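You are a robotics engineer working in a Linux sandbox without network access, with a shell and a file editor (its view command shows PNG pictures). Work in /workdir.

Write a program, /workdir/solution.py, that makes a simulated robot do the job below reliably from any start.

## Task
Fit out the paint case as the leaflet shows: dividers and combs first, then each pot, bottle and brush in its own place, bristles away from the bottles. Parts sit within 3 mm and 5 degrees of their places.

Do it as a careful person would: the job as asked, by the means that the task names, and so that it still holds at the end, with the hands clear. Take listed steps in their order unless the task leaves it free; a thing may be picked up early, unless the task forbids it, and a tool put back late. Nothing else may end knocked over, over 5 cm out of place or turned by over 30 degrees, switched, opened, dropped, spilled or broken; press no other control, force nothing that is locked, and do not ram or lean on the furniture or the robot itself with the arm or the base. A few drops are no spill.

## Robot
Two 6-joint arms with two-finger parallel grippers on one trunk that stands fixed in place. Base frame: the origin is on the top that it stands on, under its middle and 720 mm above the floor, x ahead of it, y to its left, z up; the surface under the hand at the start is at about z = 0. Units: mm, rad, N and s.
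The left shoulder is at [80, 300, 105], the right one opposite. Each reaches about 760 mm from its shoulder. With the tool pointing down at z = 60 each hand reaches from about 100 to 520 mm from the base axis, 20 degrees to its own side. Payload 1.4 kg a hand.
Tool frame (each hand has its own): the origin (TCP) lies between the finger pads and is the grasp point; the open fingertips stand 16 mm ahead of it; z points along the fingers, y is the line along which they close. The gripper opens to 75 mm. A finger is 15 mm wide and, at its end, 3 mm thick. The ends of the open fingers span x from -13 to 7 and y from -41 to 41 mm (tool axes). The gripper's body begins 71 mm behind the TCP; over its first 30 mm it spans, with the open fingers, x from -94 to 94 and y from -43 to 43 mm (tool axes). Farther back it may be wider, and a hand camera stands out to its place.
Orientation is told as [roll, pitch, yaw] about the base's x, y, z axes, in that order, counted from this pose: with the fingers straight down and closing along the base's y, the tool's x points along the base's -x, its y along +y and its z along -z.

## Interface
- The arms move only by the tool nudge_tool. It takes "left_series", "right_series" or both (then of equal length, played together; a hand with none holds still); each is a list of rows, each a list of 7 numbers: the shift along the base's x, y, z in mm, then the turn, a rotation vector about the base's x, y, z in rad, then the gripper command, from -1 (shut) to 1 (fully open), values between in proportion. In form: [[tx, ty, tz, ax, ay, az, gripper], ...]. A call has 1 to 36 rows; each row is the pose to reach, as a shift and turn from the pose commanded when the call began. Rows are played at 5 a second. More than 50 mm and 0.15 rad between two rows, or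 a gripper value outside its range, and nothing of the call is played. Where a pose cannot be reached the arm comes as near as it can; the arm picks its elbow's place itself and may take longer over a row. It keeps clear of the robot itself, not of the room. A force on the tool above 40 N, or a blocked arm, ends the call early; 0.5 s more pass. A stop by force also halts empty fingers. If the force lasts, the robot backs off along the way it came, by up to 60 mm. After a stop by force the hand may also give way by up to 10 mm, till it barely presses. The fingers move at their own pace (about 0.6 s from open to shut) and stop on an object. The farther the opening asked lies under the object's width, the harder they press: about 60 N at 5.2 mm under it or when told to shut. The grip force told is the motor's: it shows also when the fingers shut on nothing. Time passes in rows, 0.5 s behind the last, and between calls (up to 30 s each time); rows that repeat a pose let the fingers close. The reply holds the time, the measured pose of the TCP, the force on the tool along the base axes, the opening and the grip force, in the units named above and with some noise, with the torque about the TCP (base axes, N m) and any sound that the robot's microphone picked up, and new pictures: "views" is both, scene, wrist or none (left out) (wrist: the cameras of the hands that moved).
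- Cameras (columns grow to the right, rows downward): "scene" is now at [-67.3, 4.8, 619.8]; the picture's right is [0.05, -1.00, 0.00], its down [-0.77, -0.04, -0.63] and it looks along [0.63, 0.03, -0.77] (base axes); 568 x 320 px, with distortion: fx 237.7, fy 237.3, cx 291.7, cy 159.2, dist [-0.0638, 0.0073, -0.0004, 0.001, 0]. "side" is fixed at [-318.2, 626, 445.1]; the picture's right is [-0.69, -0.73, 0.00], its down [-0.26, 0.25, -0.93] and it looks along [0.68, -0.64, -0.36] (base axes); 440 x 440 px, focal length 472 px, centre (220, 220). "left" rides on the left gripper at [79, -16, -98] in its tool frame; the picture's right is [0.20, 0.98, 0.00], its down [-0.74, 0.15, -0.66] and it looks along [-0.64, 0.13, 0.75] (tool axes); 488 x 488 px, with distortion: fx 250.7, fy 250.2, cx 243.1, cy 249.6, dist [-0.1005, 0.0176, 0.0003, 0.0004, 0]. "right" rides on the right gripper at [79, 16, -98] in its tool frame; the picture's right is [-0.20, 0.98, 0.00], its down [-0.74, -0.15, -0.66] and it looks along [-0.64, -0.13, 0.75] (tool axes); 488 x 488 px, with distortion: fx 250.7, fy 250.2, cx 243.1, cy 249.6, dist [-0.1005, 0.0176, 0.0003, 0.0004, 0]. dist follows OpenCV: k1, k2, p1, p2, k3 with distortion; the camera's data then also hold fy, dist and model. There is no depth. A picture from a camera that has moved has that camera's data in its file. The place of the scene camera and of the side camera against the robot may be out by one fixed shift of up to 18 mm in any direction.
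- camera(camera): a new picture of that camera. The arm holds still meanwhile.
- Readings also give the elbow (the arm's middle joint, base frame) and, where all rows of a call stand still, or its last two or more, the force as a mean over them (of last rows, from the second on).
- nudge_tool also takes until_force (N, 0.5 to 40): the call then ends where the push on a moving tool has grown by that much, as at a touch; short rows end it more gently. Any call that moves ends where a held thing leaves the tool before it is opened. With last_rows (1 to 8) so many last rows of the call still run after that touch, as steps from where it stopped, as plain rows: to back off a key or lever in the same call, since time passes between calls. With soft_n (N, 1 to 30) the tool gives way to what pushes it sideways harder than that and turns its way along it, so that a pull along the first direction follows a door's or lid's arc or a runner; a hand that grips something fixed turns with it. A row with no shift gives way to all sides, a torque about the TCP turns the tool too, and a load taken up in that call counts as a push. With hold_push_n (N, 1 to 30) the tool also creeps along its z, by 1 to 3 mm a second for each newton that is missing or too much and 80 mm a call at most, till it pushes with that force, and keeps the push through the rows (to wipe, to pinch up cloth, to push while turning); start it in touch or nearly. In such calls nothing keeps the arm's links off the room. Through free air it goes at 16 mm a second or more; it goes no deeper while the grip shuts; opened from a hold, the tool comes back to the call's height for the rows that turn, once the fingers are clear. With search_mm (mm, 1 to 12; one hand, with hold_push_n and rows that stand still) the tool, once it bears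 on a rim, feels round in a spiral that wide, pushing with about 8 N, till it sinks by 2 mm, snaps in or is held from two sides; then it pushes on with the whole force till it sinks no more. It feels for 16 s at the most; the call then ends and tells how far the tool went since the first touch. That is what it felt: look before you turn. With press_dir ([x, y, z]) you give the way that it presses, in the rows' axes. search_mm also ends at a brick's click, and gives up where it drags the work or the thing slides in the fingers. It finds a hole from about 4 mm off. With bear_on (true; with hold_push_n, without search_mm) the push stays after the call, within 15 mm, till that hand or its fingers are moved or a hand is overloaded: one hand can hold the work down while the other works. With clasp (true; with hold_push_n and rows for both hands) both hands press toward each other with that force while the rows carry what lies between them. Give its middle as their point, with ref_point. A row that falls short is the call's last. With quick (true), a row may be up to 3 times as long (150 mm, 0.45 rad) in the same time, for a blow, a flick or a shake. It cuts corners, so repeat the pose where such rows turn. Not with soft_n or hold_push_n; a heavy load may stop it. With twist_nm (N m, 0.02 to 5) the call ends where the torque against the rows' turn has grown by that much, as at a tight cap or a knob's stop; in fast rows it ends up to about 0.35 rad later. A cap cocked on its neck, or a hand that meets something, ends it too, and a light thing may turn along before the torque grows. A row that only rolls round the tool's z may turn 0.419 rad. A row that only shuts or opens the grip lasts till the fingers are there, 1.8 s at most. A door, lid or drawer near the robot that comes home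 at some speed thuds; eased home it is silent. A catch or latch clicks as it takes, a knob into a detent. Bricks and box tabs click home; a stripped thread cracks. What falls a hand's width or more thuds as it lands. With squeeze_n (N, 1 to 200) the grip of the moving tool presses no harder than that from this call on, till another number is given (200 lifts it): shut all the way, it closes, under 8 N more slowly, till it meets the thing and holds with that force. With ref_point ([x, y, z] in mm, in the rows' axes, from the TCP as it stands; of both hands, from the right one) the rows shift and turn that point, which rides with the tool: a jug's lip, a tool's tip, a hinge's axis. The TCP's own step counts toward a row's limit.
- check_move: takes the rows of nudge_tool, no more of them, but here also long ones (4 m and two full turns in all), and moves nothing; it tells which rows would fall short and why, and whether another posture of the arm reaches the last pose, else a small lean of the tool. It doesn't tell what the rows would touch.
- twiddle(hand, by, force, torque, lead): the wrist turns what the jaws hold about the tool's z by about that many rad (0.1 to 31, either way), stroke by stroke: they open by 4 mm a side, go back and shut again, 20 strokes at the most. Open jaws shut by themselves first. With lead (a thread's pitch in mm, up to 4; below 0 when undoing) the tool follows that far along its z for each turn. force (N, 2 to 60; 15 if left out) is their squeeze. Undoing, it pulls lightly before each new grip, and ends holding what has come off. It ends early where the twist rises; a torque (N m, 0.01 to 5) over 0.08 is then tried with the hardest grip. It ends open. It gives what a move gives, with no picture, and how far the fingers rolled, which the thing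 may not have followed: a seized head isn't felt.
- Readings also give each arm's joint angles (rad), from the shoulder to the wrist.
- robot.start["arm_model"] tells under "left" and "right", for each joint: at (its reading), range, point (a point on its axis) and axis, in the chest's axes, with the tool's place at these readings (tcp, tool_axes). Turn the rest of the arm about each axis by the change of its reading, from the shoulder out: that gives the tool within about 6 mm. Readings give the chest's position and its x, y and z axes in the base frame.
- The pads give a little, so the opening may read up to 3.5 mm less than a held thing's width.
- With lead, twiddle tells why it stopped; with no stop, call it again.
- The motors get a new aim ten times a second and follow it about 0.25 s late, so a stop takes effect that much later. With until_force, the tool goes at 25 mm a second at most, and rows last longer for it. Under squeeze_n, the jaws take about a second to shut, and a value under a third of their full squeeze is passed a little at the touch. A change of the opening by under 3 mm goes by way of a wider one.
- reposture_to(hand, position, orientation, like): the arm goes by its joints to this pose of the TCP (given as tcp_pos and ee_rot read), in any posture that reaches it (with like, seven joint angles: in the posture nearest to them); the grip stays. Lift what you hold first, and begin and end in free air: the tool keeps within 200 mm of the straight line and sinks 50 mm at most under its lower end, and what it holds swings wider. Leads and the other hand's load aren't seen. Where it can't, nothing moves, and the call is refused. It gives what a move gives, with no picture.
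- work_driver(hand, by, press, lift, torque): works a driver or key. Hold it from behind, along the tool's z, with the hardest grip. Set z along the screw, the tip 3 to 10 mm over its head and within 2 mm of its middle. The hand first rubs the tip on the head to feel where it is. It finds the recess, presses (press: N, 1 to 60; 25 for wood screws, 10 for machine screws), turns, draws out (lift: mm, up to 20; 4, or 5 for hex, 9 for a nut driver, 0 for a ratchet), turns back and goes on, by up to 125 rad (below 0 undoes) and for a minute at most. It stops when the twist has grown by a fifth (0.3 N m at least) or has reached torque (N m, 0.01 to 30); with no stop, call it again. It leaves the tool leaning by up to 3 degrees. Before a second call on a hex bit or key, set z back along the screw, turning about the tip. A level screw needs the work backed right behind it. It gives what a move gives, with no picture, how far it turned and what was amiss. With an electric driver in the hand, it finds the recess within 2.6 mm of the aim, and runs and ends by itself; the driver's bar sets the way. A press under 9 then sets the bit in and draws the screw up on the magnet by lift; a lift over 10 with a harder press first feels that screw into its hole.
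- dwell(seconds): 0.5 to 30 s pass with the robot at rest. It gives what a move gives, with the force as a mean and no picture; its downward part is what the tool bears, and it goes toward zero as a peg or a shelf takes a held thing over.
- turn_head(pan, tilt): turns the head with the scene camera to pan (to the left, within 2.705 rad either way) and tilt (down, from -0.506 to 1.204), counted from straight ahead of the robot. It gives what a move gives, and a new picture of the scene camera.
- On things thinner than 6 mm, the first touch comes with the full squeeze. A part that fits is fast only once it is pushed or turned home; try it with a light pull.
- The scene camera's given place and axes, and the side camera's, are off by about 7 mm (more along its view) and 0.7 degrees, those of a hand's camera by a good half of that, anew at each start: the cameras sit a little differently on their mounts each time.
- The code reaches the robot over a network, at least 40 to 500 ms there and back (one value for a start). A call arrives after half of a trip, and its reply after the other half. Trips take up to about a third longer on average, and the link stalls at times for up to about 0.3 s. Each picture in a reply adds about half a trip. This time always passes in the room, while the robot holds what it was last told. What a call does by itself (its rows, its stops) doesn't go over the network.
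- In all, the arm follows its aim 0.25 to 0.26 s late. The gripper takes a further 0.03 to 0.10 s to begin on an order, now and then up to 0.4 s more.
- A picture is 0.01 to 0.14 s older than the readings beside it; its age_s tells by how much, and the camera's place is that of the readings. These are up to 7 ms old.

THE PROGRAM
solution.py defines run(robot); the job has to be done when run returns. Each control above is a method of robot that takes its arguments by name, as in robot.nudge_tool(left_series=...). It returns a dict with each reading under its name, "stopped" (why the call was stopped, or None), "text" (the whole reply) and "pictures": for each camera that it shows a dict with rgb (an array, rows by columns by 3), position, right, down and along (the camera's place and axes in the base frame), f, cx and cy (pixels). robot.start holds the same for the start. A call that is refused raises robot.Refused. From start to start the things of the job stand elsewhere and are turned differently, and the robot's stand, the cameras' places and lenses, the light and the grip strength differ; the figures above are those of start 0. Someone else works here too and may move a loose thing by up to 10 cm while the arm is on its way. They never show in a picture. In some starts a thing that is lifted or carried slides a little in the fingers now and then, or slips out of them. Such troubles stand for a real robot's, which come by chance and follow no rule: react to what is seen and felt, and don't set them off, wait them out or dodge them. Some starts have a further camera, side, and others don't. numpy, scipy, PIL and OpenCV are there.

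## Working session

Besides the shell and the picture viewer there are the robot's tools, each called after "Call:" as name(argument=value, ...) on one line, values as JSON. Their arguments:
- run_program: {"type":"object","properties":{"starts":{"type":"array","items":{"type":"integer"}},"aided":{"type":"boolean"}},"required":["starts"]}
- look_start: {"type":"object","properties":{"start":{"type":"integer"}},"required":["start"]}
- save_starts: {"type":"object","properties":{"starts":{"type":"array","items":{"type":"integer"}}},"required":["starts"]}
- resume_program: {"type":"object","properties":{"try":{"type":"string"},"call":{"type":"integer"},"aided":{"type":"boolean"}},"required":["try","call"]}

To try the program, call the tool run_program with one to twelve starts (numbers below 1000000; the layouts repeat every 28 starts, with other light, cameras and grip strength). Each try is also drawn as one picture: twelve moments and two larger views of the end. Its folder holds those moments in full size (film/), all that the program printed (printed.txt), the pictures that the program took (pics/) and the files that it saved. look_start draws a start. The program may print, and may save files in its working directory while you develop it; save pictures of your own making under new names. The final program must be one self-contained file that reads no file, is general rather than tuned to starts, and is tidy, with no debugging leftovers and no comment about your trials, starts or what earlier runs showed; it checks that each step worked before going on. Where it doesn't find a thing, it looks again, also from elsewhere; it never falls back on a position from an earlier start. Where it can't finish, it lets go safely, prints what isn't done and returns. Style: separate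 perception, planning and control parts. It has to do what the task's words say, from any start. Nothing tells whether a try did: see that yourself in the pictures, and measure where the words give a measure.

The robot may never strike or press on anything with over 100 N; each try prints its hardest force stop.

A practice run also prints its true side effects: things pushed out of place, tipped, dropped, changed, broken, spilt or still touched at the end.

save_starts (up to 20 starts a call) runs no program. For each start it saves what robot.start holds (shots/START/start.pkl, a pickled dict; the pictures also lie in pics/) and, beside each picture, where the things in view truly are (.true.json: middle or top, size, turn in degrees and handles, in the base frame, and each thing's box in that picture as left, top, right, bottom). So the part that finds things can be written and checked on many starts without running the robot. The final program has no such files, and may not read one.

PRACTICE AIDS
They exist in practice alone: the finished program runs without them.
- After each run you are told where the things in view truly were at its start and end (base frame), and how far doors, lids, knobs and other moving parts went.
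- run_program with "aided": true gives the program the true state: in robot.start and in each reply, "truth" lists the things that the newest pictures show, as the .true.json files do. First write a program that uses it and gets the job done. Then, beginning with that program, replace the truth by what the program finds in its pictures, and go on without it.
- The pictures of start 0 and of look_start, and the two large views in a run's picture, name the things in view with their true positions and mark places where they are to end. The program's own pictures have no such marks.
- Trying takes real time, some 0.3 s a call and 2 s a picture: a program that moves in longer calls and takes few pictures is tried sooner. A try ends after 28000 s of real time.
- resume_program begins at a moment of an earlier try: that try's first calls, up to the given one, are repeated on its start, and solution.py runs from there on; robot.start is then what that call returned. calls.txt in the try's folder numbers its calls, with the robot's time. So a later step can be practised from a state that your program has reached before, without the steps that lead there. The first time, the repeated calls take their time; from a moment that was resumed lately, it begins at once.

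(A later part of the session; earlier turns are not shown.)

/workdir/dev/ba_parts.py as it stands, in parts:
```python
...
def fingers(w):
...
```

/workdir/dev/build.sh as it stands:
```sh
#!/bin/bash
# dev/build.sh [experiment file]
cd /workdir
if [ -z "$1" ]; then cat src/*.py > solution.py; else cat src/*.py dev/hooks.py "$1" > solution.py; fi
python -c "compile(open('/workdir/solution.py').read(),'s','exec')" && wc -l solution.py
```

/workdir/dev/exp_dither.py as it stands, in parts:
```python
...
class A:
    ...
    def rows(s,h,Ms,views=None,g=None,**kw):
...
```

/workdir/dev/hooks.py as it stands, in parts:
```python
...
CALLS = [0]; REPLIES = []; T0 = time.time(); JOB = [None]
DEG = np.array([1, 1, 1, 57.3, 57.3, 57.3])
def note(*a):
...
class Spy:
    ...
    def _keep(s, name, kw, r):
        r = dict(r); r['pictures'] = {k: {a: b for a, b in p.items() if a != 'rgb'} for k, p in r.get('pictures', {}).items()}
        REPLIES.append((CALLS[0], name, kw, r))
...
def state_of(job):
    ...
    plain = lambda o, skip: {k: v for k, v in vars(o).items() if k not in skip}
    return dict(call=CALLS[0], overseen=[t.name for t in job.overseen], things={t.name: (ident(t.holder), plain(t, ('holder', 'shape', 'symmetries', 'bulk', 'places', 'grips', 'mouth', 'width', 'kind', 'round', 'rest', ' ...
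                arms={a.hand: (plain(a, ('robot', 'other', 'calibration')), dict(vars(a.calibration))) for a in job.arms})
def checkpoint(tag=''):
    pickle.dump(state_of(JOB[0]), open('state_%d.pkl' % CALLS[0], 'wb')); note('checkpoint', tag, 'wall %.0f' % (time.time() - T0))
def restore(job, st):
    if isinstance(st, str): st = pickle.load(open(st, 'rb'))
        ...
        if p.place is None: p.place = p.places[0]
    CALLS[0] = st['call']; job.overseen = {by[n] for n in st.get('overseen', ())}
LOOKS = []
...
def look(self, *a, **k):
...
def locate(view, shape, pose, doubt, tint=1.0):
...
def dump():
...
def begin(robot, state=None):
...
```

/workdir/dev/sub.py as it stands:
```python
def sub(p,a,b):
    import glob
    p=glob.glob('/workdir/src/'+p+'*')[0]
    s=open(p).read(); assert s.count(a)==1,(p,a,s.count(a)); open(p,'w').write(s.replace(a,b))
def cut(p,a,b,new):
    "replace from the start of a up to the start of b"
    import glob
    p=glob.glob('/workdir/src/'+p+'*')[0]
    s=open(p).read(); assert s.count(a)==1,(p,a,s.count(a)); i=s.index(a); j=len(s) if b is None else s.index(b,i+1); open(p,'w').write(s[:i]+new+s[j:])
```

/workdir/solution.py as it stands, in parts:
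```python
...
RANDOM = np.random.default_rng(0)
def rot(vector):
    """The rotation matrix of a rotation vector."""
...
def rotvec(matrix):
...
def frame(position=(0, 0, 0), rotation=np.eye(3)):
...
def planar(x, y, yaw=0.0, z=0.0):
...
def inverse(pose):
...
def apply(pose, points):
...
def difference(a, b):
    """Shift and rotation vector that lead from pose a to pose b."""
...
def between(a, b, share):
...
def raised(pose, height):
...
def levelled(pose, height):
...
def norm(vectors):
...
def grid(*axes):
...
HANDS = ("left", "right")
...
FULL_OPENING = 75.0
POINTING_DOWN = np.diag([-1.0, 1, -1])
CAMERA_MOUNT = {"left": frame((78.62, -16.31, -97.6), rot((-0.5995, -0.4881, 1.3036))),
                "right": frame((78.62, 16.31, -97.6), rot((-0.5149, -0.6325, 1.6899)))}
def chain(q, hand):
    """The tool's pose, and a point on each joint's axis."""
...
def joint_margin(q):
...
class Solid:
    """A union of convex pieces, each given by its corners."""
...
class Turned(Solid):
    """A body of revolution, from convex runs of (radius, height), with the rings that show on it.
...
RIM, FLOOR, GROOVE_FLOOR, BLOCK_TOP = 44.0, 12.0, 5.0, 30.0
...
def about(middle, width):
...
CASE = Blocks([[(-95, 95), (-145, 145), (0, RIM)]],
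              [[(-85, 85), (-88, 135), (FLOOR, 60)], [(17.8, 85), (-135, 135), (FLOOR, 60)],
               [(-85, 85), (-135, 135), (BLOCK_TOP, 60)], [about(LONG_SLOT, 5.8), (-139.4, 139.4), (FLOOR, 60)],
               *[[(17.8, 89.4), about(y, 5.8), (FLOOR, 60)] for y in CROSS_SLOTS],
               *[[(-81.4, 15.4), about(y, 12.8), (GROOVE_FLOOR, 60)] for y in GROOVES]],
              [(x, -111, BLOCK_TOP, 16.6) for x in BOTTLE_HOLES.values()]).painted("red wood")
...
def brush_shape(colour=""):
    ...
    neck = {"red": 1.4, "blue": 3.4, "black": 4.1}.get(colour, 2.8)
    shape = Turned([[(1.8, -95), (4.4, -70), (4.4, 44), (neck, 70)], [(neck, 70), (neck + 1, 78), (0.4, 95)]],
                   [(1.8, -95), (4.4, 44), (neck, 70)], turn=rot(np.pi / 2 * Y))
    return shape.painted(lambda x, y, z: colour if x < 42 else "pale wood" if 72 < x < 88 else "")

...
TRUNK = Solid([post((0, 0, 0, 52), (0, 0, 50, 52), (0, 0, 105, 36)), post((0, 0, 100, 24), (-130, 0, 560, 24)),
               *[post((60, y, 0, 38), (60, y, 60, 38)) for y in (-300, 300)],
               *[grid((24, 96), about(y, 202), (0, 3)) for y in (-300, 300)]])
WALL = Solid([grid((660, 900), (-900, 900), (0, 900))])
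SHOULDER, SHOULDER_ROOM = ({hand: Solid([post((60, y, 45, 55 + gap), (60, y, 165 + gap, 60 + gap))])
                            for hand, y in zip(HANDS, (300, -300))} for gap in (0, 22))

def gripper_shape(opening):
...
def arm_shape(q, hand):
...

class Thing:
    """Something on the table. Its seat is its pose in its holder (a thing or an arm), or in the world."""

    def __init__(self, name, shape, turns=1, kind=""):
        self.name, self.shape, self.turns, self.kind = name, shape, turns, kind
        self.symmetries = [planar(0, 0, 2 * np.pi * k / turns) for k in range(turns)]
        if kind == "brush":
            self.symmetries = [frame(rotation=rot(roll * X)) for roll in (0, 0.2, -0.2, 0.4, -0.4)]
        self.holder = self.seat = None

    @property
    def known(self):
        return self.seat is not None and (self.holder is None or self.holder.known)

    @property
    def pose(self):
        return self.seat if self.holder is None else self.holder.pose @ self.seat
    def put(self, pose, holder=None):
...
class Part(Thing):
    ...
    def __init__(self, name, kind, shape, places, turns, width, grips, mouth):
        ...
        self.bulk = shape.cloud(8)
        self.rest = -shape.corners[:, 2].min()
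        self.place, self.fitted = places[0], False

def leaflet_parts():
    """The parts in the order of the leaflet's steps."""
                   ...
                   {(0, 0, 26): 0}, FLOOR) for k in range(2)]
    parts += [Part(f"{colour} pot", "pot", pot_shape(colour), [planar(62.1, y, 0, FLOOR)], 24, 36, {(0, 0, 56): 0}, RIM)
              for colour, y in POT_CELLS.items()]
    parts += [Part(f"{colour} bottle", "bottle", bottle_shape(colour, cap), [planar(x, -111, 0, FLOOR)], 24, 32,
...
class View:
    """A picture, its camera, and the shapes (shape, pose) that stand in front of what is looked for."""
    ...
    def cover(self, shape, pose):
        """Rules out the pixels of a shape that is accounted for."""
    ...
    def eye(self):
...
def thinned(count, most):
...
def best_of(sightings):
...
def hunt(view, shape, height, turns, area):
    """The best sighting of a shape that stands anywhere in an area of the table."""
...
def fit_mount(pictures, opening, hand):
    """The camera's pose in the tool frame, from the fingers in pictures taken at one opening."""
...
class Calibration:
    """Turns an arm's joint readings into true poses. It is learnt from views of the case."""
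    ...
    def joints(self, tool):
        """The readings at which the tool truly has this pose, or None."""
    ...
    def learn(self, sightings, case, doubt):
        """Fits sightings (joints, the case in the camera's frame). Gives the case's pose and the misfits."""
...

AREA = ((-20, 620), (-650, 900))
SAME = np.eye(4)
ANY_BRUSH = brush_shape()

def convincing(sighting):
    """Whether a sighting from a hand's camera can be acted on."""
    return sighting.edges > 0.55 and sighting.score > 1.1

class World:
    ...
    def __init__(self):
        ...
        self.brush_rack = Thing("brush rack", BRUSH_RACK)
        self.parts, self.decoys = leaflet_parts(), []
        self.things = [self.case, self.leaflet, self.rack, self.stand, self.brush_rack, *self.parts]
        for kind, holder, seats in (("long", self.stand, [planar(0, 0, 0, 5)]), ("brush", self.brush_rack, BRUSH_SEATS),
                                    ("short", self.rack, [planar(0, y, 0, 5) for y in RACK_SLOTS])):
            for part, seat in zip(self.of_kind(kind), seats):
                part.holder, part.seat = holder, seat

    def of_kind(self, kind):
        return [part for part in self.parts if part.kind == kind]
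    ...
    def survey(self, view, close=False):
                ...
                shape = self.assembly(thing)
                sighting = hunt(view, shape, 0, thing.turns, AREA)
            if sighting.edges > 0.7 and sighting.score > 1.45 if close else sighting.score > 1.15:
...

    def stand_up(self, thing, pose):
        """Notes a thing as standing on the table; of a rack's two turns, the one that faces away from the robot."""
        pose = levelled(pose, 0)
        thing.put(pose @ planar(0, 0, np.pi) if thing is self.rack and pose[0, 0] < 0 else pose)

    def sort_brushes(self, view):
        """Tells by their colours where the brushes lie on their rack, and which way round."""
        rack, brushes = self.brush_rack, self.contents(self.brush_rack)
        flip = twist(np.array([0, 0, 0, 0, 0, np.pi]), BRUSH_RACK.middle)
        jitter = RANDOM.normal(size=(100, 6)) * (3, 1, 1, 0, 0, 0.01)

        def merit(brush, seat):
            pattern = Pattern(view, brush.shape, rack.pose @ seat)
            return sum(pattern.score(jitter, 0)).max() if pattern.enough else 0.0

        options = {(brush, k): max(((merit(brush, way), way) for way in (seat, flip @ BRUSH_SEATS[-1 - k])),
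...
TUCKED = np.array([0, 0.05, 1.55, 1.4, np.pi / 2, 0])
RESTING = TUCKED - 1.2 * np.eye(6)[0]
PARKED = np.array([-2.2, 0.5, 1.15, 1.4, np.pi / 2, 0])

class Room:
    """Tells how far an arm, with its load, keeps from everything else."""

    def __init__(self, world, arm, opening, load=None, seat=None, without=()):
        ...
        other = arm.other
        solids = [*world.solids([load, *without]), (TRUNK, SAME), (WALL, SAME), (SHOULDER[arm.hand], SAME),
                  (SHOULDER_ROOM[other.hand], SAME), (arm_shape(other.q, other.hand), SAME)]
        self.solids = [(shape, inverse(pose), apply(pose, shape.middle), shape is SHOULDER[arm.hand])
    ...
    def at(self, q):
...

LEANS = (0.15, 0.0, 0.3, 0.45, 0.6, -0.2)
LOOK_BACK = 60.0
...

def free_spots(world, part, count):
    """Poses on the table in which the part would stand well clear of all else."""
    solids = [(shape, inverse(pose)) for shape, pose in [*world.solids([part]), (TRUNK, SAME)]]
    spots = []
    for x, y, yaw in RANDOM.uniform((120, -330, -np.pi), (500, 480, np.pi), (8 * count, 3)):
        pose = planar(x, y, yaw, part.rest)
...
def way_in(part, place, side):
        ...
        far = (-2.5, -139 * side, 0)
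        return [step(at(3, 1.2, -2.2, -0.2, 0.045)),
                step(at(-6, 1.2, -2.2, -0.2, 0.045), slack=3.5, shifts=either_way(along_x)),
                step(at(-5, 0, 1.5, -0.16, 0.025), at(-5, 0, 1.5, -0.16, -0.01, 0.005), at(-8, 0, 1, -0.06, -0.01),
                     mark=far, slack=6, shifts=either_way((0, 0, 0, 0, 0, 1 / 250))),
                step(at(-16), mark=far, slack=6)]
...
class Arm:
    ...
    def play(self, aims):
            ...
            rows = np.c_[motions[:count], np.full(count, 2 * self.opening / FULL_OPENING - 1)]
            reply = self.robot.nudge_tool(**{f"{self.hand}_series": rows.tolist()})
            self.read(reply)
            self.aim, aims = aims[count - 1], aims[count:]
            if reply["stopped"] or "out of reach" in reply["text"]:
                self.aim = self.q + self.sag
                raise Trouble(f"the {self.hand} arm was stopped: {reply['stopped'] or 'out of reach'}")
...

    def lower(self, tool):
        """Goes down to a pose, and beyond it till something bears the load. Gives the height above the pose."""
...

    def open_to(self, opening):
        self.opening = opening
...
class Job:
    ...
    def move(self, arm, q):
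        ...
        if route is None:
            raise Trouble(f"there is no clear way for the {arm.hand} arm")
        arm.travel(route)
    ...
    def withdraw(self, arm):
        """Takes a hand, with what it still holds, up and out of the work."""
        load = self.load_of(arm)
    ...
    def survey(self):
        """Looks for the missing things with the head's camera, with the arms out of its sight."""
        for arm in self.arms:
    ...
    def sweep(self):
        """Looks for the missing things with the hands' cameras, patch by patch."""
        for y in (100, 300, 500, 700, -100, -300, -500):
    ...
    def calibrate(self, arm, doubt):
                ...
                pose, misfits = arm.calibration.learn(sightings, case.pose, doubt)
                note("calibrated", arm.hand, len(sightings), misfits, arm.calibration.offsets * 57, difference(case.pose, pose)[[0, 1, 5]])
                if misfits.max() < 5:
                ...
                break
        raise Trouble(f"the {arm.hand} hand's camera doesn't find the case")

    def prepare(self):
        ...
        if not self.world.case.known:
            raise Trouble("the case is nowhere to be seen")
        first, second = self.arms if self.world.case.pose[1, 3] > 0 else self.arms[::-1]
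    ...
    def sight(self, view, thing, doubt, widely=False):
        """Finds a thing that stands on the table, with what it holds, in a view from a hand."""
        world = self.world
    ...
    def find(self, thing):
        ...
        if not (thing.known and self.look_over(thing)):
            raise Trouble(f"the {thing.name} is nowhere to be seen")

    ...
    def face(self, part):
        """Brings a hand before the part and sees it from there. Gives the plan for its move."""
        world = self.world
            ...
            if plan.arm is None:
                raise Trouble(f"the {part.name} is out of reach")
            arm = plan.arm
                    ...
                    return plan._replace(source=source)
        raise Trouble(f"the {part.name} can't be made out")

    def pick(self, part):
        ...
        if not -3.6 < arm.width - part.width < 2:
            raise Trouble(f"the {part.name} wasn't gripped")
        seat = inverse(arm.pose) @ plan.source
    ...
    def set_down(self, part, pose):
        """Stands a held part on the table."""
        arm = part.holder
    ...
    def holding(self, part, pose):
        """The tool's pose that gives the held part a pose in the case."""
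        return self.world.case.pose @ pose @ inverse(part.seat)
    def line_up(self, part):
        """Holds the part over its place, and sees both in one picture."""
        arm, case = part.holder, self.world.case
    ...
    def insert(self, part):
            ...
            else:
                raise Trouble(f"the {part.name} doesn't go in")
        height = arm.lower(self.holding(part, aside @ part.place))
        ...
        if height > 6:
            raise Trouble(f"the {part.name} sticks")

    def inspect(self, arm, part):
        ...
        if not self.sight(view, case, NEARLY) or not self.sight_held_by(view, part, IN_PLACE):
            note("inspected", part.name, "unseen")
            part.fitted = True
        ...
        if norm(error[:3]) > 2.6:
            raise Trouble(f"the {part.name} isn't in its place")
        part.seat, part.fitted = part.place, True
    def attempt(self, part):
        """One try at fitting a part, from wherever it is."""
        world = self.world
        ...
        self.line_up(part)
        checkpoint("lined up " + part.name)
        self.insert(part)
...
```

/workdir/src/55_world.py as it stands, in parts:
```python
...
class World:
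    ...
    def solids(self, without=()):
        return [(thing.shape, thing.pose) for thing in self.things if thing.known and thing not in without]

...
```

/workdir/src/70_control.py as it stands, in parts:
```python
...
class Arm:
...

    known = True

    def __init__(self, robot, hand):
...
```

```bash
cd /workdir; export OMP_NUM_THREADS=1 OPENBLAS_NUM_THREADS=1; cat > /tmp/e.py <<'E'
exec(open('/workdir/dev/sub.py').read())
sub('30','''    shape = Turned([[(1.8, -95), (4.4, -70), (4.4, 44), (neck, 70)], [(neck, 70), (neck + 1, 78), (0.4, 95)]],
                   [(1.8, -95), (4.4, 44), (neck, 70)], turn=rot(np.pi / 2 * Y))''','''    shape = Turned([[(1.9, -95), (4.25, -72), (4.3, 49), (neck, 70)], [(neck, 70), (neck + 0.75, 78), (0.55, 95)]],
                   [(1.9, -95), (4.35, 44), (neck, 70)], turn=rot(np.pi / 2 * Y))''')
sub('30','''WALL = Solid([grid((660, 900), (-900, 900), (0, 900))])
''','''WALL = Solid([grid((660, 900), (-900, 900), (0, 900))])
NEXT_DOOR = Solid([grid((80, 400), (-1200, -610), (0, 280))])  # the next workplace's leaflet, from the case
''')
cut('30','class Thing:','    @property\n    def known','''class Thing:
    """Something on the table. Its seat is its pose in its holder (a thing or an arm), or in the world.

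    It is sure once it has been seen from close by, till something tells otherwise.
    """

    def __init__(self, name, shape, turns=1, kind=""):
        self.name, self.shape, self.turns, self.kind = name, shape, turns, kind
        self.symmetries = [planar(0, 0, 2 * np.pi * k / turns) for k in range(turns)]
        if kind == "brush":
            self.symmetries = [frame(rotation=rot(roll * X)) for roll in (0, 0.2, -0.2, 0.4, -0.4)]
        self.rest = -shape.corners[:, 2].min()
        self.holder = self.seat = None
        self.sure = False

''')
sub('30','''        self.rest = -shape.corners[:, 2].min()
        self.place, self.fitted = places[0], False''','''        self.loose = kind in ("pot", "brush")  # its place leaves it more room than the job does
        self.place, self.fitted = places[0], False
        self.trim = np.zeros(2)  # how far beside its place to aim''')
sub('30','''{(0, 0, 56): 0}, RIM)
''','''
                   {(0, 0, 56): 0, (0, 0, 47): 0.8}, RIM)
''')
sub('30','24, 36, \n','24, 36,\n')

# world
sub('55','''AREA = ((-20, 620), (-650, 900))
''','''AREA = ((-20, 620), (-650, 900))
WORKPLACE = 490  # how far it reaches to either side of the case
''')
sub('55','''    return sighting.edges > 0.55 and sighting.score > 1.1''','''    return sighting.edges > 0.55 and sighting.score > 1.1 or sighting.edges > 0.67 and sighting.score > 0.8''')
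sub('55','''        self.parts, self.decoys = leaflet_parts(), []
''','''        self.parts, self.decoys = leaflet_parts(), []
        self.area, self.bounds = AREA, [(TRUNK, SAME), (WALL, SAME)]
''')
sub('55','''                part.holder, part.seat = holder, seat

''','''                part.holder, part.seat, part.sure = holder, seat, True

''')
sub('55','hunt(view, shape, 0, thing.turns, AREA)','hunt(view, shape, thing.rest, thing.turns, self.area)')
cut('55','    def stand_up(','    def sort_brushes','''    def stand_up(self, thing, pose):
        """Notes a thing as standing on the table; of a rack's two turns, the one that faces away from the robot."""
        pose = levelled(pose, thing.rest)
        thing.put(pose @ planar(0, 0, np.pi) if thing is self.rack and pose[0, 0] < 0 else pose)
        if thing is self.case:
            self.area = AREA[0], about(pose[1, 3], 2 * WORKPLACE)
            self.bounds = [(TRUNK, SAME), (WALL, SAME), (NEXT_DOOR, planar(*pose[:2, 3]))]

    def forget(self, thing):
        """Notes that a thing isn't where it was thought to be."""
        if thing.known and not thing.holder:
            self.decoys.append((self.assembly(thing), thing.pose))
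        thing.holder = thing.seat = None

''')

# planning
sub('60','''RESTING = TUCKED - 1.2 * np.eye(6)[0]
''','')
sub('60','''    """Tells how far an arm, with its load, keeps from everything else."""''','''    """Tells how far an arm, with its load, keeps from everything else while the other arm is parked."""''')
sub('60','''        solids = [*world.solids([load, *without]), (TRUNK, SAME), (WALL, SAME), (SHOULDER[arm.hand], SAME),
                  (SHOULDER_ROOM[other.hand], SAME), (arm_shape(other.q, other.hand), SAME)]''','''        solids = [*world.solids([load, *without]), *world.bounds, (SHOULDER[arm.hand], SAME),
                  (SHOULDER_ROOM[other.hand], SAME), (arm_shape(PARKED, other.hand), SAME)]''')
sub('60','LEANS = (0.15, 0.0, 0.3, 0.45, 0.6, -0.2)','LEANS = (0.15, 0.0, 0.3, 0.45, 0.6, 0.75, 0.9, -0.2, -0.4)')
sub('60','''    solids = [(shape, inverse(pose)) for shape, pose in [*world.solids([part]), (TRUNK, SAME)]]
    spots = []
    for x, y, yaw in RANDOM.uniform((120, -330, -np.pi), (500, 480, np.pi), (8 * count, 3)):''','''    solids = [(shape, inverse(pose)) for shape, pose in [*world.solids([part]), *world.bounds]]
    right, left = np.clip((-330, 480), *about(world.case.pose[1, 3], 2 * (WORKPLACE - 130 - part.shape.radius)))
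    spots = []
    for x, y, yaw in RANDOM.uniform((120, right, -np.pi), (500, left, np.pi), (8 * count, 3)):''')
sub('60','''def free_spots(world''','''def plan_setting_down(world, part):
    """A free spot on the table, near the hand, where the held part can be stood; or else None."""
    arm = part.holder
    room = Room(world, arm, part.width + 2 * FINGER_GAP, without=[part])
    spots = sorted(free_spots(world, part, 150), key=lambda spot: norm(difference(part.pose, spot)[:2]))
    stances = [best_stance(room, part, [spot, raised(spot, LIFT)], part.grip) for spot in spots[:60]]
    return min([(np.inf, None), *stances], key=lambda stance: stance[0])[1]


def free_spots(world''')
sub('60','''        return [step(at(3, 1.2, -2.2, -0.2, 0.045)),
                step(at(-6, 1.2, -2.2, -0.2, 0.045), slack=3.5, shifts=either_way(along_x)),''','''        inward = [about_corner((x, -side * y, 0, 0, 0, 0)) for x, y in ((0, 2), (2, 1), (-2, 1), (4, 3), (-4, 3))]
        return [step(at(3, 1.2, -2.2, -0.2, 0.045)),
                step(at(-6, 1.2, -2.2, -0.2, 0.045), slack=3.5, shifts=inward),''')
sub('60','''                     mark=far, slack=6, shifts=either_way((0, 0, 0, 0, 0, 1 / 250))),''','''                     mark=far, slack=6, shifts=[about_corner((0, 2 * side, 0, 0, 0, 0)), *either_way((0, 0, 0, 0, 0, 0.004))]),''')

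# control
sub('70','''            reply = self.robot.nudge_tool(**{f"{self.hand}_series": rows.tolist()})
''','''            try:
                reply = self.robot.nudge_tool(**{f"{self.hand}_series": rows.tolist()})
            except self.robot.Refused as refusal:
                raise Trouble(f"a move of the {self.hand} arm was refused: {refusal}") from refusal
''')
cut('70','    def lower(','    def open_to','''    def lower(self, tool, depths=(2, 5, 8)):
        """Goes down to a pose, and beyond it till something bears the load. Gives the height above the pose."""
        for depth in depths:
            self.work(raised(tool, -depth))
            height = self.pose[2, 3] - tool[2, 3]
            if height > 1.3 - depth:
                break
        return height

    def back_off(self, distance):
        """Draws the hand back along its fingers, or else up, as far as the arm can."""
        for goal in (backed_off(self.pose, distance), raised(self.pose, distance), raised(self.pose, distance / 2)):
            if joint_margin(self.calibration.joints(goal)) > 0.02:
                self.glide(goal, pace=12)
                return

''')
sub('30','''        self.trim = np.zeros(2)''','''        self.grip = None  # the tool's pose in its frame, as planned
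        self.origin = None, None  # the holder and the seat that it was taken from
        self.trim = np.zeros(2)''')
E
python /tmp/e.py
cat > src/80_job.py <<'E'


# =============================================================================
# The job
# =============================================================================

# How well the poses of things are known: deviations along and about their own axes.
ROUGHLY = (10, 10, 3, 0.01, 0.01, 0.08)
NEARLY = (4, 4, 3, 0.012, 0.012, 0.02)
IN_HAND = (6, 0.3, 7, 0.005, 0.12, 0.006)
IN_SLOT = (3, 1, 1, 0.08, 0.01, 0.02)
IN_PLACE = (2, 2, 3, 0.03, 0.03, 0.02)
NEAR_PLACE = (6, 6, 10, 0.12, 0.08, 0.08)
SEATED = (2.5, 2.5, 0.25, 0.002, 0.002, 0.006)
ATTEMPTS = 7
GOOD, TOLERABLE = 1.5, 2.2  # mm from the place; a degree of tilt counts as 0.7 mm


def nearest(poses, pose):
    return min(poses, key=lambda other: norm(difference(other, pose) * (1, 1, 1, 100, 100, 100)))


def misfit(error):
    return max(norm(error[:3]), 0.7 * np.degrees(norm(error[3:])))


class Job:
    def __init__(self, robot):
        self.robot, self.world = robot, World()
        self.arms = [Arm(robot, hand) for hand in HANDS]
        self.arms[0].other, self.arms[1].other = self.arms[::-1]

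    # ---- getting about

    def load_of(self, arm):
        return next(iter(self.world.contents(arm)), None)

    def move(self, arm, q):
        """Takes an arm to a posture by a clear way. Only one arm is out over the table at a time."""
        if q is not PARKED:
            self.park(arm.other)
        load = self.load_of(arm)
        route = plan_route(Room(self.world, arm, arm.opening, load, load and load.seat), q)
        if route is None:
            raise Trouble(f"there is no clear way for the {arm.hand} arm")
        arm.travel(route)

    def park(self, arm):
        if norm(arm.q - PARKED) < 0.2:
            return
        if self.world.case.known:
            self.move(arm, PARKED)
        else:
            arm.travel([np.r_[q, TUCKED[1:]] for q in (arm.q[0], -1.6)] + [PARKED])

    def withdraw(self, arm):
        """Takes a hand, with what it still holds, up and out of the work."""
        load = self.load_of(arm)
        if load and arm.width < load.width - 3.6:
            self.note_drop(load)
        elif load:
            height = RIM + 15 - apply(load.pose, load.bulk)[:, 2].min()
            if height > 0:
                arm.work(raised(arm.pose, height), pace=6)
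        if not self.load_of(arm) and arm.pose[2, 3] < 110:
            arm.open_to(max(arm.opening, 20))
            arm.back_off(LOOK_BACK)

    def note_drop(self, part):
        """A part that has left the fingers is likeliest in its place, where it came from, or under the hand."""
        print(f"The {part.name} slipped out of the fingers.")
        below = levelled(part.pose, part.rest)
        for holder, seat in ((self.world.case, part.place), part.origin, (None, below)):
            part.holder, part.seat, part.sure = holder, seat, False
            if norm(difference(part.pose, below)[:2]) < 25:
                break

    # ---- getting to know the table and the arms

    def survey(self):
        """Looks for the missing things with the head's camera, with the arms out of its sight."""
        for arm in self.arms:
            self.park(arm)
        for pan, tilt in ((0, 1.0), (0.5, 0.95), (-0.5, 0.95)):
            if self.world.missing():
                picture = self.robot.turn_head(pan=pan, tilt=tilt)["pictures"]["scene"]
                view = View(picture, camera_pose(picture))
                for shape in (TRUNK, *(arm_shape(arm.q, arm.hand) for arm in self.arms)):
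                    view.cover(shape, SAME)
                self.world.survey(view)

    def views_of(self, points, count, distance=220):
        """Views of some points from well above, from the free hand that is best placed."""
        arms = [arm for arm in self.arms if not self.load_of(arm)]
        arm = min(arms, key=lambda arm: abs(norm(points.mean(0) - arm.base) - 300) + 20 * min(1, -arm.q[0]))
        for q in viewpoints(self.world, arm, points, count, distance):
            arm.opening = FULL_OPENING
            self.move(arm, q)
            yield arm.look()

    def sweep(self):
        """Looks for the missing things with the hands' cameras, patch by patch."""
        right, left = self.world.area[1]
        for y in sorted(np.arange(right + 120, left, 190), key=abs):
            for x in (150, 400):
                if self.world.missing():
                    for view in self.views_of(grid(*(np.linspace(*about(middle, 200), 4) for middle in (x, y)), [10]), 1):
                        self.world.survey(view, close=True)

    def calibrate(self, arm, doubt):
        world, case = self.world, self.world.case
        for _ in range(3):
            shots, sightings = [], []
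            for q in viewpoints(world, arm, apply(case.pose, CASE.edge_points[::20]), 6, 230):
                self.move(arm, q)
                shots.append((arm.q, arm.picture()))
            arm.calibration.mount = mount = fit_mount([picture for _, picture in shots], FULL_OPENING, arm.hand)
            for q, picture in shots:
                tool = arm.calibration.tool(q)
                view = View(picture, tool @ mount, [(gripper_shape(FULL_OPENING), tool)])
                sighting = locate(view, CASE, case.pose, (20, 20, 15, 0.05, 0.05, 0.05))
                if sighting.edges > 0.7:
                    sightings.append((q, inverse(view.pose) @ sighting.pose))
            if len(sightings) >= 4:
                pose, misfits = arm.calibration.learn(sightings, case.pose, doubt)
                note("calibrated", arm.hand, len(sightings), misfits, arm.calibration.offsets * 57, difference(case.pose, pose)[[0, 1, 5]])
                if misfits.max() < 5:
                    world.correct(pose)
                    return
            self.park(arm)
            arm.calibration, doubt = Calibration(arm.hand), (15, 15, 0.02)
            case.seat = None
            self.survey()
            if not case.known:
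                break
        raise Trouble(f"the {arm.hand} hand's camera doesn't find the case")

    def prepare(self):
        """Finds the case, learns the arms' errors on it, and sees all other things from close by."""
        world = self.world
        for search in (self.survey, self.survey, self.sweep):
            if not world.case.known:
                search()
        if not world.case.known:
            raise Trouble("the case is nowhere to be seen")
        if not world.leaflet.known:
            world.leaflet.put(planar(*world.case.pose[:2, 3]) @ planar(115, -30))
        first, second = self.arms if world.case.pose[1, 3] > 0 else self.arms[::-1]
        self.calibrate(second, (15, 15, 0.02))
        self.calibrate(first, (2, 2, 0.005))
        checkpoint("calibrated")
        others = [thing for thing in world.standing() if thing not in (world.case, world.leaflet)]
        for thing in sorted(others, key=lambda thing: norm(thing.pose[:3, 3] - first.base) if thing.known else np.inf):
            try:
                self.find(thing)
            except Trouble as trouble:
                print(f"For now, {trouble}.")

    # ---- looking

    def sight(self, view, thing, doubt, widely=False):
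        """Finds a thing that stands on the table, with what it holds, in a view from a hand."""
        world = self.world
        shape, fixed = world.assembly(thing), view.blinds
        others = [other for other in world.things if other.known and other.sure and other is not thing]
        view.blinds = fixed + [(other.shape, other.pose) for other in others if other.holder is not thing]
        sighting = locate(view, shape, levelled(thing.pose, thing.rest), doubt)
        if widely or not convincing(sighting):
            area = [about(middle, 300) for middle in thing.pose[:2, 3]]
            sighting = best_of([sighting, hunt(view, shape, thing.rest, thing.turns, area)])
        view.blinds = fixed
        if convincing(sighting):
            thing.put(nearest(turned(thing, [sighting.pose]), thing.pose))
        return convincing(sighting)

    def locate_held(self, view, part, pose, doubt):
        """The sighting of a part in its holder."""
        fixed, holder = view.blinds, part.holder
        view.blinds = fixed + [(self.world.assembly(holder, part), holder.pose)]
        sighting = locate(view, part.shape, pose, doubt)
        view.blinds = fixed
        return sighting

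    def sight_held_by(self, view, part):
        """Finds a part in its holder, whose pose the view has just shown."""
        for doubt in (IN_PLACE if part.holder is self.world.case else IN_SLOT, NEAR_PLACE):
            sighting = self.locate_held(view, part, part.pose, doubt)
            if convincing(sighting):
                part.put(sighting.pose, part.holder)
                return True
        return False

    def sight_in_hand(self, view, part):
        """Finds the part between the fingers, where it may have slid. The colours behind it would mislead."""
        sighting = locate(view, part.shape, part.pose, IN_HAND, tint=0)
        if sighting.pose is not None and misfit(difference(part.pose, sighting.pose)) > 4:
            again = [locate(view, part.shape, pose, IN_HAND, tint=0) for pose in (part.pose, sighting.pose)]
            sighting = max([sighting, *again], key=lambda sighting: sighting.edges)
        if sighting.edges > 0.6:
            part.put(sighting.pose, part.holder)
        return sighting.edges > 0.6

    def look_over(self, thing):
        """Looks from well above for a thing near where it should be."""
        world = self.world
        corners = np.vstack(world.assembly(thing).corner_sets)
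        for view in self.views_of(apply(thing.pose, corners[thinned(len(corners), 40)]), 3):
            held = thing.holder and self.sight(view, thing.holder, ROUGHLY) and self.sight_held_by(view, thing)
            if held or self.sight(view, thing, ROUGHLY, widely=True):
                if thing is world.brush_rack:
                    world.sort_brushes(view)
                thing.sure = True
                return True
        return False

    def find(self, thing):
        """Makes sure of a thing: looks for it near where it should be, and then all over the table."""
        before, thing.sure = (thing.holder, thing.seat), False
        if thing.known and self.look_over(thing):
            return
        for search in (self.survey, self.survey, self.sweep):
            self.world.forget(thing)
            search()
            if thing.known and self.look_over(thing):
                return
        thing.holder, thing.seat = before
        self.world.decoys.clear()
        raise Trouble(f"the {thing.name} is nowhere to be seen")

    # ---- picking up and setting down

    def face(self, part):
        """Brings a hand before the part and sees it from there. Gives the plan for its move."""
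        world = self.world
        for _ in range(5):
            for thing in (part.holder, part):
                if thing and not thing.sure:
                    self.find(thing)
            base = part.holder or part
            plan = MovePlanner(world, self.arms, part).best()
            note("plan", part.name, plan.arm and plan.arm.hand, plan.cost, plan.relay, plan.arm and difference(SAME, plan.grip @ frame(rotation=POINTING_DOWN)))
            if plan.arm is None:
                base.sure = False
                raise Trouble(f"the {part.name} is out of reach")
            arm = plan.arm
            arm.opening = part.width + 2 * FINGER_GAP
            self.move(arm, arm.joints(backed_off(plan.source @ plan.grip, LOOK_BACK)))
            view = arm.look()
            if not self.sight(view, base, ROUGHLY):
                base.sure = False
            elif part.holder and not self.sight_held_by(view, part):
                part.sure = False
            else:
                source = nearest(turned(part, [part.pose]), plan.source)
                if norm(difference(source, plan.source) * (1, 1, 1, 50, 50, 50)) < 14:
                    return plan._replace(source=source)
        raise Trouble(f"the {part.name} can't be made out")

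    def pick(self, part):
        plan = self.face(part)
        arm, tool = plan.arm, plan.source @ plan.grip
        if apply(tool, FINGER_BULK[1])[:, 2].min() - apply(part.pose, part.bulk)[:, 2].min() < 2.5 and not part.holder:
            arm.settle(backed_off(tool, 45), raised(tool, 6), within=2.0)
            arm.lower(tool)
        else:
            arm.settle(backed_off(tool, 45), tool, within=2.0)
        note("at grip", difference(tool, arm.pose) * DEG)
        arm.open_to(0)
        note("width", arm.width, difference(tool, arm.pose) * DEG)
        if not -3.6 < arm.width - part.width < 2:
            arm.open_to(max(part.width, arm.width) + 2 * FINGER_GAP)
            raise Trouble(f"the {part.name} wasn't gripped")
        seat = inverse(arm.pose) @ plan.source
        part.origin, part.grip = (part.holder, part.seat), plan.grip
        part.holder, part.seat = arm, frame(seat[:3, 3] - (apply(seat, plan.grip[:3, 3]) @ Y) * Y, plan.grip[:3, :3].T)
        if not plan.relay:
            part.place = nearest(turned(part, [part.place]), inverse(self.world.case.pose) @ plan.target)
        arm.glide(raised(arm.pose, LIFT))
        return plan

    def let_go(self, part, pose, holder):
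        arm = part.holder
        arm.open_to(part.width + 2 * 5)
        part.put(pose, holder)
        arm.back_off(LOOK_BACK)

    def set_down(self, part, pose):
        """Stands a held part on the table."""
        if pose is None:
            raise Trouble(f"there is no room to set the {part.name} down")
        arm = part.holder
        self.move(arm, arm.joints(raised(pose @ inverse(part.seat), LIFT)))
        self.sight_in_hand(arm.look(), part)
        tool = pose @ inverse(part.seat)
        arm.settle(raised(tool, 8), within=3)
        arm.lower(tool, (2, 5, 8, 12, 16))
        self.let_go(part, levelled(part.pose, part.rest), None)

    # ---- fitting

    def holding(self, part, pose):
        """The tool's pose that gives the held part a pose in the case."""
        return self.world.case.pose @ pose @ inverse(part.seat)

    def line_up(self, part):
        """Holds the part over its place, and sees both in one picture."""
        arm, case, height = part.holder, self.world.case, 0
        for _ in range(4):
            hover = raised(over(part, part.place), height)
            expected = self.holding(part, hover)
            self.move(arm, arm.joints(expected))
            view = arm.look()
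            in_hand, case.sure = self.sight_in_hand(view, part), self.sight(view, case, ROUGHLY)
            if not (in_hand and case.sure):
                height = 30 - height
            elif norm(difference(expected, self.holding(part, hover))[:3]) < 10:
                return
        raise Trouble(f"the {part.name} can't be lined up with its place")

    def follow(self, part):
        """Sees whether a long part has turned in the fingers, as it does without force where an end is blocked."""
        view, case, seat = part.holder.look(), self.world.case, part.seat
        view.blinds.append((CASE, case.pose))
        if self.sight_in_hand(view, part) and norm(rotvec(part.seat @ inverse(seat))) < 0.02:
            part.seat = seat

    def insert(self, part):
        arm, case = part.holder, self.world.case
        first, *steps = way_in(part, part.place, side_of(arm, case.pose @ part.place))
        start, aside = first.poses[0], planar(*part.trim)
        arm.settle(*(self.holding(part, aside @ pose) for pose in (raised(start, 10), start)), within=1.3)
        note("  over", apply(inverse(case.pose) @ part.pose, first.mark) - apply(start, first.mark))
        for step in steps:
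            goal = step.poses[-1]
            for shift in (SAME, *step.shifts):
                poses = step.poses if shift is SAME else (start, *step.poses)
                arm.work(*(self.holding(part, shift @ aside @ pose) for pose in poses))
                if part.kind == "long":
                    self.follow(part)
                miss = apply(inverse(case.pose) @ part.pose, step.mark) - apply(goal, step.mark)
                note("  step", [s is step for s in steps].index(True), miss, "slack", step.slack, difference(case.pose @ goal, part.pose)[3:] * 57)
                if miss[2] < step.slack:
                    start, aside = goal, between(SAME, shift, 0.6) @ aside
                    break
            else:
                raise Trouble(f"the {part.name} doesn't go in")
        height = arm.lower(self.holding(part, aside @ part.place), (0.7,) if part.kind == "pot" else (2, 5, 8))
        note("  home", height, difference(case.pose @ part.place, part.pose) * DEG)
        if height > 6:
            raise Trouble(f"the {part.name} sticks")

    # ---- checking

    def measure(self, view, part):
        """The motion from a part's place to where a view of the case shows it, or None."""
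        case = self.world.case
        if not self.sight_held_by(view, part):
            return None
        middle = frame(part.shape.middle)
        error = difference(part.place @ middle, part.seat @ middle)
        if part.loose and abs(error[2]) < 4 and misfit(error) < 7:
            seated = self.locate_held(view, part, case.pose @ part.place, SEATED)
            if seated.edges > 0.5:
                error = difference(part.place @ middle, inverse(case.pose) @ seated.pose @ middle)
        note("  measured", part.name, error * DEG)
        return error

    def view_from_aside(self, arm):
        """A view from a hand that has just let go, from beside where it stands."""
        room, aside = Room(self.world, arm, arm.opening), np.sign(CAMERA_MOUNT[arm.hand][1, 3])
        for shift in (45 * aside, -75 * aside):
            q = arm.calibration.joints(arm.pose @ frame((0, shift, -10)))
            if strain(q) < np.inf and room.at(q) > 12:
                self.move(arm, q)
                break
        return arm.look()

    def inspect(self, part, views=()):
        """Sees whether a part sits in its place. While that is in doubt, more views are taken."""
        case, errors = self.world.case, []
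        part.fitted = False
        for view in itertools.chain(views, self.views_of(apply(case.pose @ part.place, part.bulk), 3, 170)):
            error = self.measure(view, part) if self.sight(view, case, ROUGHLY) else None
            if error is not None:
                errors.append(error)
                if misfit(np.median(errors, 0)) < GOOD or len(errors) == 3:
                    break
        if not errors:
            part.sure = False
            raise Trouble(f"the {part.name} doesn't show in its place")
        error = np.median(errors, 0)
        note("inspected", part.name, error * DEG)
        if misfit(error) > TOLERABLE:
            if part.loose and misfit(error) < 6:
                part.trim = np.clip(part.trim - 0.7 * error[:2] * (X if part.round else Y)[:2], -3, 3)
            raise Trouble(f"the {part.name} isn't in its place")
        part.seat, part.fitted = part.place, True

    def review(self):
        """Looks over the whole case, and once more at each part that may have been disturbed."""
        case = self.world.case
        errors = {part: [] for part in self.world.parts if part.fitted and part.loose}
        for view in self.views_of(apply(case.pose, CASE.edge_points[::20]), 2, 200):
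            for part in errors if self.sight(view, case, ROUGHLY) else ():
                error, part.seat = self.measure(view, part), part.place
                errors[part] += [] if error is None else [error]
        return [part for part, seen in errors.items() if not seen or misfit(np.mean(seen, 0)) > TOLERABLE]

    # ---- the order of work

    def attempt(self, part):
        """One try at fitting a part, from wherever it is."""
        world = self.world
        if not world.case.sure:
            self.find(world.case)
        if part.holder is world.case and part.fitted:
            return self.inspect(part)
        for _ in range(3):
            if part.holder not in self.arms:
                places = world.free_places(part)
                part.place = nearest(places, part.place) if part.holder is world.case else places[0]
                plan = self.pick(part)
                if plan.relay:
                    self.set_down(part, plan.target)
        arm = part.holder
        if arm not in self.arms:
            raise Trouble(f"the {part.name} can't be brought within reach of its place")
        self.line_up(part)
        checkpoint("lined up " + part.name)
        self.insert(part)
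        self.let_go(part, world.case.pose @ part.place, world.case)
        self.inspect(part, [self.view_from_aside(arm)])

    def recover(self, regrip):
        """Clears up after a failed try: the hands come out of the work, and may set down what they hold."""
        for arm in self.arms:
            arm.snags.append(arm.q)
            self.withdraw(arm)
        for part in self.world.parts:
            if part.holder in self.arms and regrip:
                self.set_down(part, plan_setting_down(self.world, part))

    def fit(self, part):
        """Fits a part, in several tries if need be. Every second one begins with a new grip."""
        for count in range(ATTEMPTS):
            try:
                if count:
                    self.recover(regrip=count % 2 == 0)
                self.attempt(part)
                break
            except Trouble as trouble:
                print(f"Try {count + 1}: {trouble}.")
                note("TROUBLE", part.name, trouble)
        else:
            part.fitted = False
            self.recover(regrip=True)
        for arm in self.arms:
            arm.snags.clear()
        checkpoint("done " + part.name)

    def work(self):
        """Goes through the leaflet's steps. A step is only begun when the one before is complete."""
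        for kinds in (["long"], ["short", "comb"], ["pot", "bottle", "brush"]):
            parts = [part for part in self.world.parts if part.kind in kinds]
            for part in parts * 2:
                if not part.fitted:
                    self.fit(part)
            if not all(part.fitted for part in parts):
                return
        for part in self.review():
            self.fit(part)

    def finish(self):
        """Sets down what is still held, takes the hands clear, and tells how things stand."""
        for step in (lambda: self.recover(regrip=True), *(lambda arm=arm: self.park(arm) for arm in self.arms)):
            try:
                step()
            except Trouble as trouble:
                print(f"At the end, {trouble}.")
        undone = [part.name for part in self.world.parts if not part.fitted]
        print(f"Not done: {', '.join(undone)}." if undone else "The paint case is fitted out.")
E
cat > dev/e2.py <<'E'
def run(robot):
    job = begin(robot)
    try:
        job.prepare(); checkpoint('prepared')
        job.work()
    except Exception: traceback.print_exc()
    dump()
    job.finish()
    dump(); print('calls', CALLS[0], 'wall %.0f' % (time.time() - T0))
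E
python - <<'E'
s=open('/workdir/dev/hooks.py').read()
s=s.replace(" overseen=[t.name for t in job.overseen],"," area=job.world.area, nextdoor=[P for _, P in job.world.bounds[2:]],")
s=s.replace("('holder', 'shape', 'symmetries',","('holder', 'origin', 'shape', 'symmetries',")
s=s.replace("; job.overseen = {by[n] for n in st.get('overseen', ())}","""
    job.world.area = st.get('area', AREA); job.world.bounds = job.world.bounds[:2] + [(NEXT_DOOR, P) for P in st.get('nextdoor', ())]
    for p in job.world.parts:
        if p.holder in job.arms: p.origin = None, SAME""")
s=s.replace("""note('checkpoint', tag, 'wall %.0f' % (time.time() - T0))""","""note('checkpoint', tag, 'wall %.0f' % (time.time() - T0))
    if tag.startswith('done') or tag == 'prepared': dump()""")
open('/workdir/dev/hooks.py','w').write(s)
E
dev/build.sh dev/e2.py; python -m pyflakes solution.py 2>&1 | head
```

```text
2081 solution.py
python3.13: No module named pyflakes
```

```bash
cd /workdir; export OMP_NUM_THREADS=1 OPENBLAS_NUM_THREADS=1; cat > /tmp/e.py <<'E'
exec(open('/workdir/dev/sub.py').read())
sub('80','''NEARLY = (4, 4, 3, 0.012, 0.012, 0.02)
''','')
sub('80','''                    world.correct(pose)
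''','''                    world.correct(pose)
                    case.sure = True
''')
sub('80','''        others = [other for other in world.things if other.known and other.sure and other is not thing]
        view.blinds = fixed + [(other.shape, other.pose) for other in others if other.holder is not thing]
''','''        view.blinds = fixed + world.solids(other for other in world.things
                                           if thing in (other, other.holder) or not (other.holder or other).sure)
''')
sub('55','''        return [(thing.shape, thing.pose) for thing in self.things if thing.known and thing not in without]''','''        without = list(without)
        return [(thing.shape, thing.pose) for thing in self.things if thing.known and thing not in without]''')
sub('70','    known = True\n','    known = sure = True  # as the holder of a part\n')
sub('80','(X if part.round else Y)[:2]','(part.round, 1)')
sub('80','regrip=count % 2 == 0','regrip=count in (3, 5)')
sub('80','Every second one begins with a new grip.','Some of the later ones begin with a new grip.')
E
python /tmp/e.py; dev/build.sh dev/e2.py; python dev/stat.py 024
```

```text
2082 solution.py
long {'012': 9, '012!': 4, '00012': 2, '00112X': 1, '0012!': 1, '00012!': 1}
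   home [0.1 1.1 7.6] insp mean [ 0.3  0.  -0.3  0.  -0.1 -0. ] sd [0.2 0.4 0.6 0.3 0.3 0.2] n>2.6 0 of 11
short {'01': 37, '001': 3, '0001': 3, '011111X': 1, '011': 1, '000001': 1, '0000001': 1}
   home [-0.6  0.2  2.5] insp mean [ 0.2  0.   0.2  0.1 -0.2  0.1] sd [0.2 0.2 0.4 0.2 0.2 0.2] n>2.6 0 of 46
comb {'01': 13, '0000011': 1, '01111111': 1, '001': 1}
   home [-1.6 -0.5  2.2] insp mean [-0.1 -0.1 -0.2 -0.2 -0.   0. ] sd [0.4 0.1 0.2 0.3 0.1 0.2] n>2.6 0 of 16
pot {'0': 58}
   home [-1.5 -0.3  1.1] insp mean [ 0.7  0.2 -0.7 -0.1  0.3  0. ] sd [0.9 0.9 0.9 0.6 0.5 0. ] n>2.6 7 of 58
bottle {'0': 12, '0!': 2, '00': 1, '000000000X': 1}
   home [-0.8  0.7  7.5] insp mean [ 0.9  0.3 -0.3  0.1 -0.1  0. ] sd [0.4 0.5 0.6 0.3 0.4 0. ] n>2.6 0 of 13
brush {'0': 24, 'unseen': 1, '000': 1}
   home [-1.6  0.1  1.9] insp mean [ 0.2 -0.4  0.1  0.9 -0.   0.3] sd [1.  1.3 1.4 1.2 0.1 1. ] n>2.6 5 of 24
```

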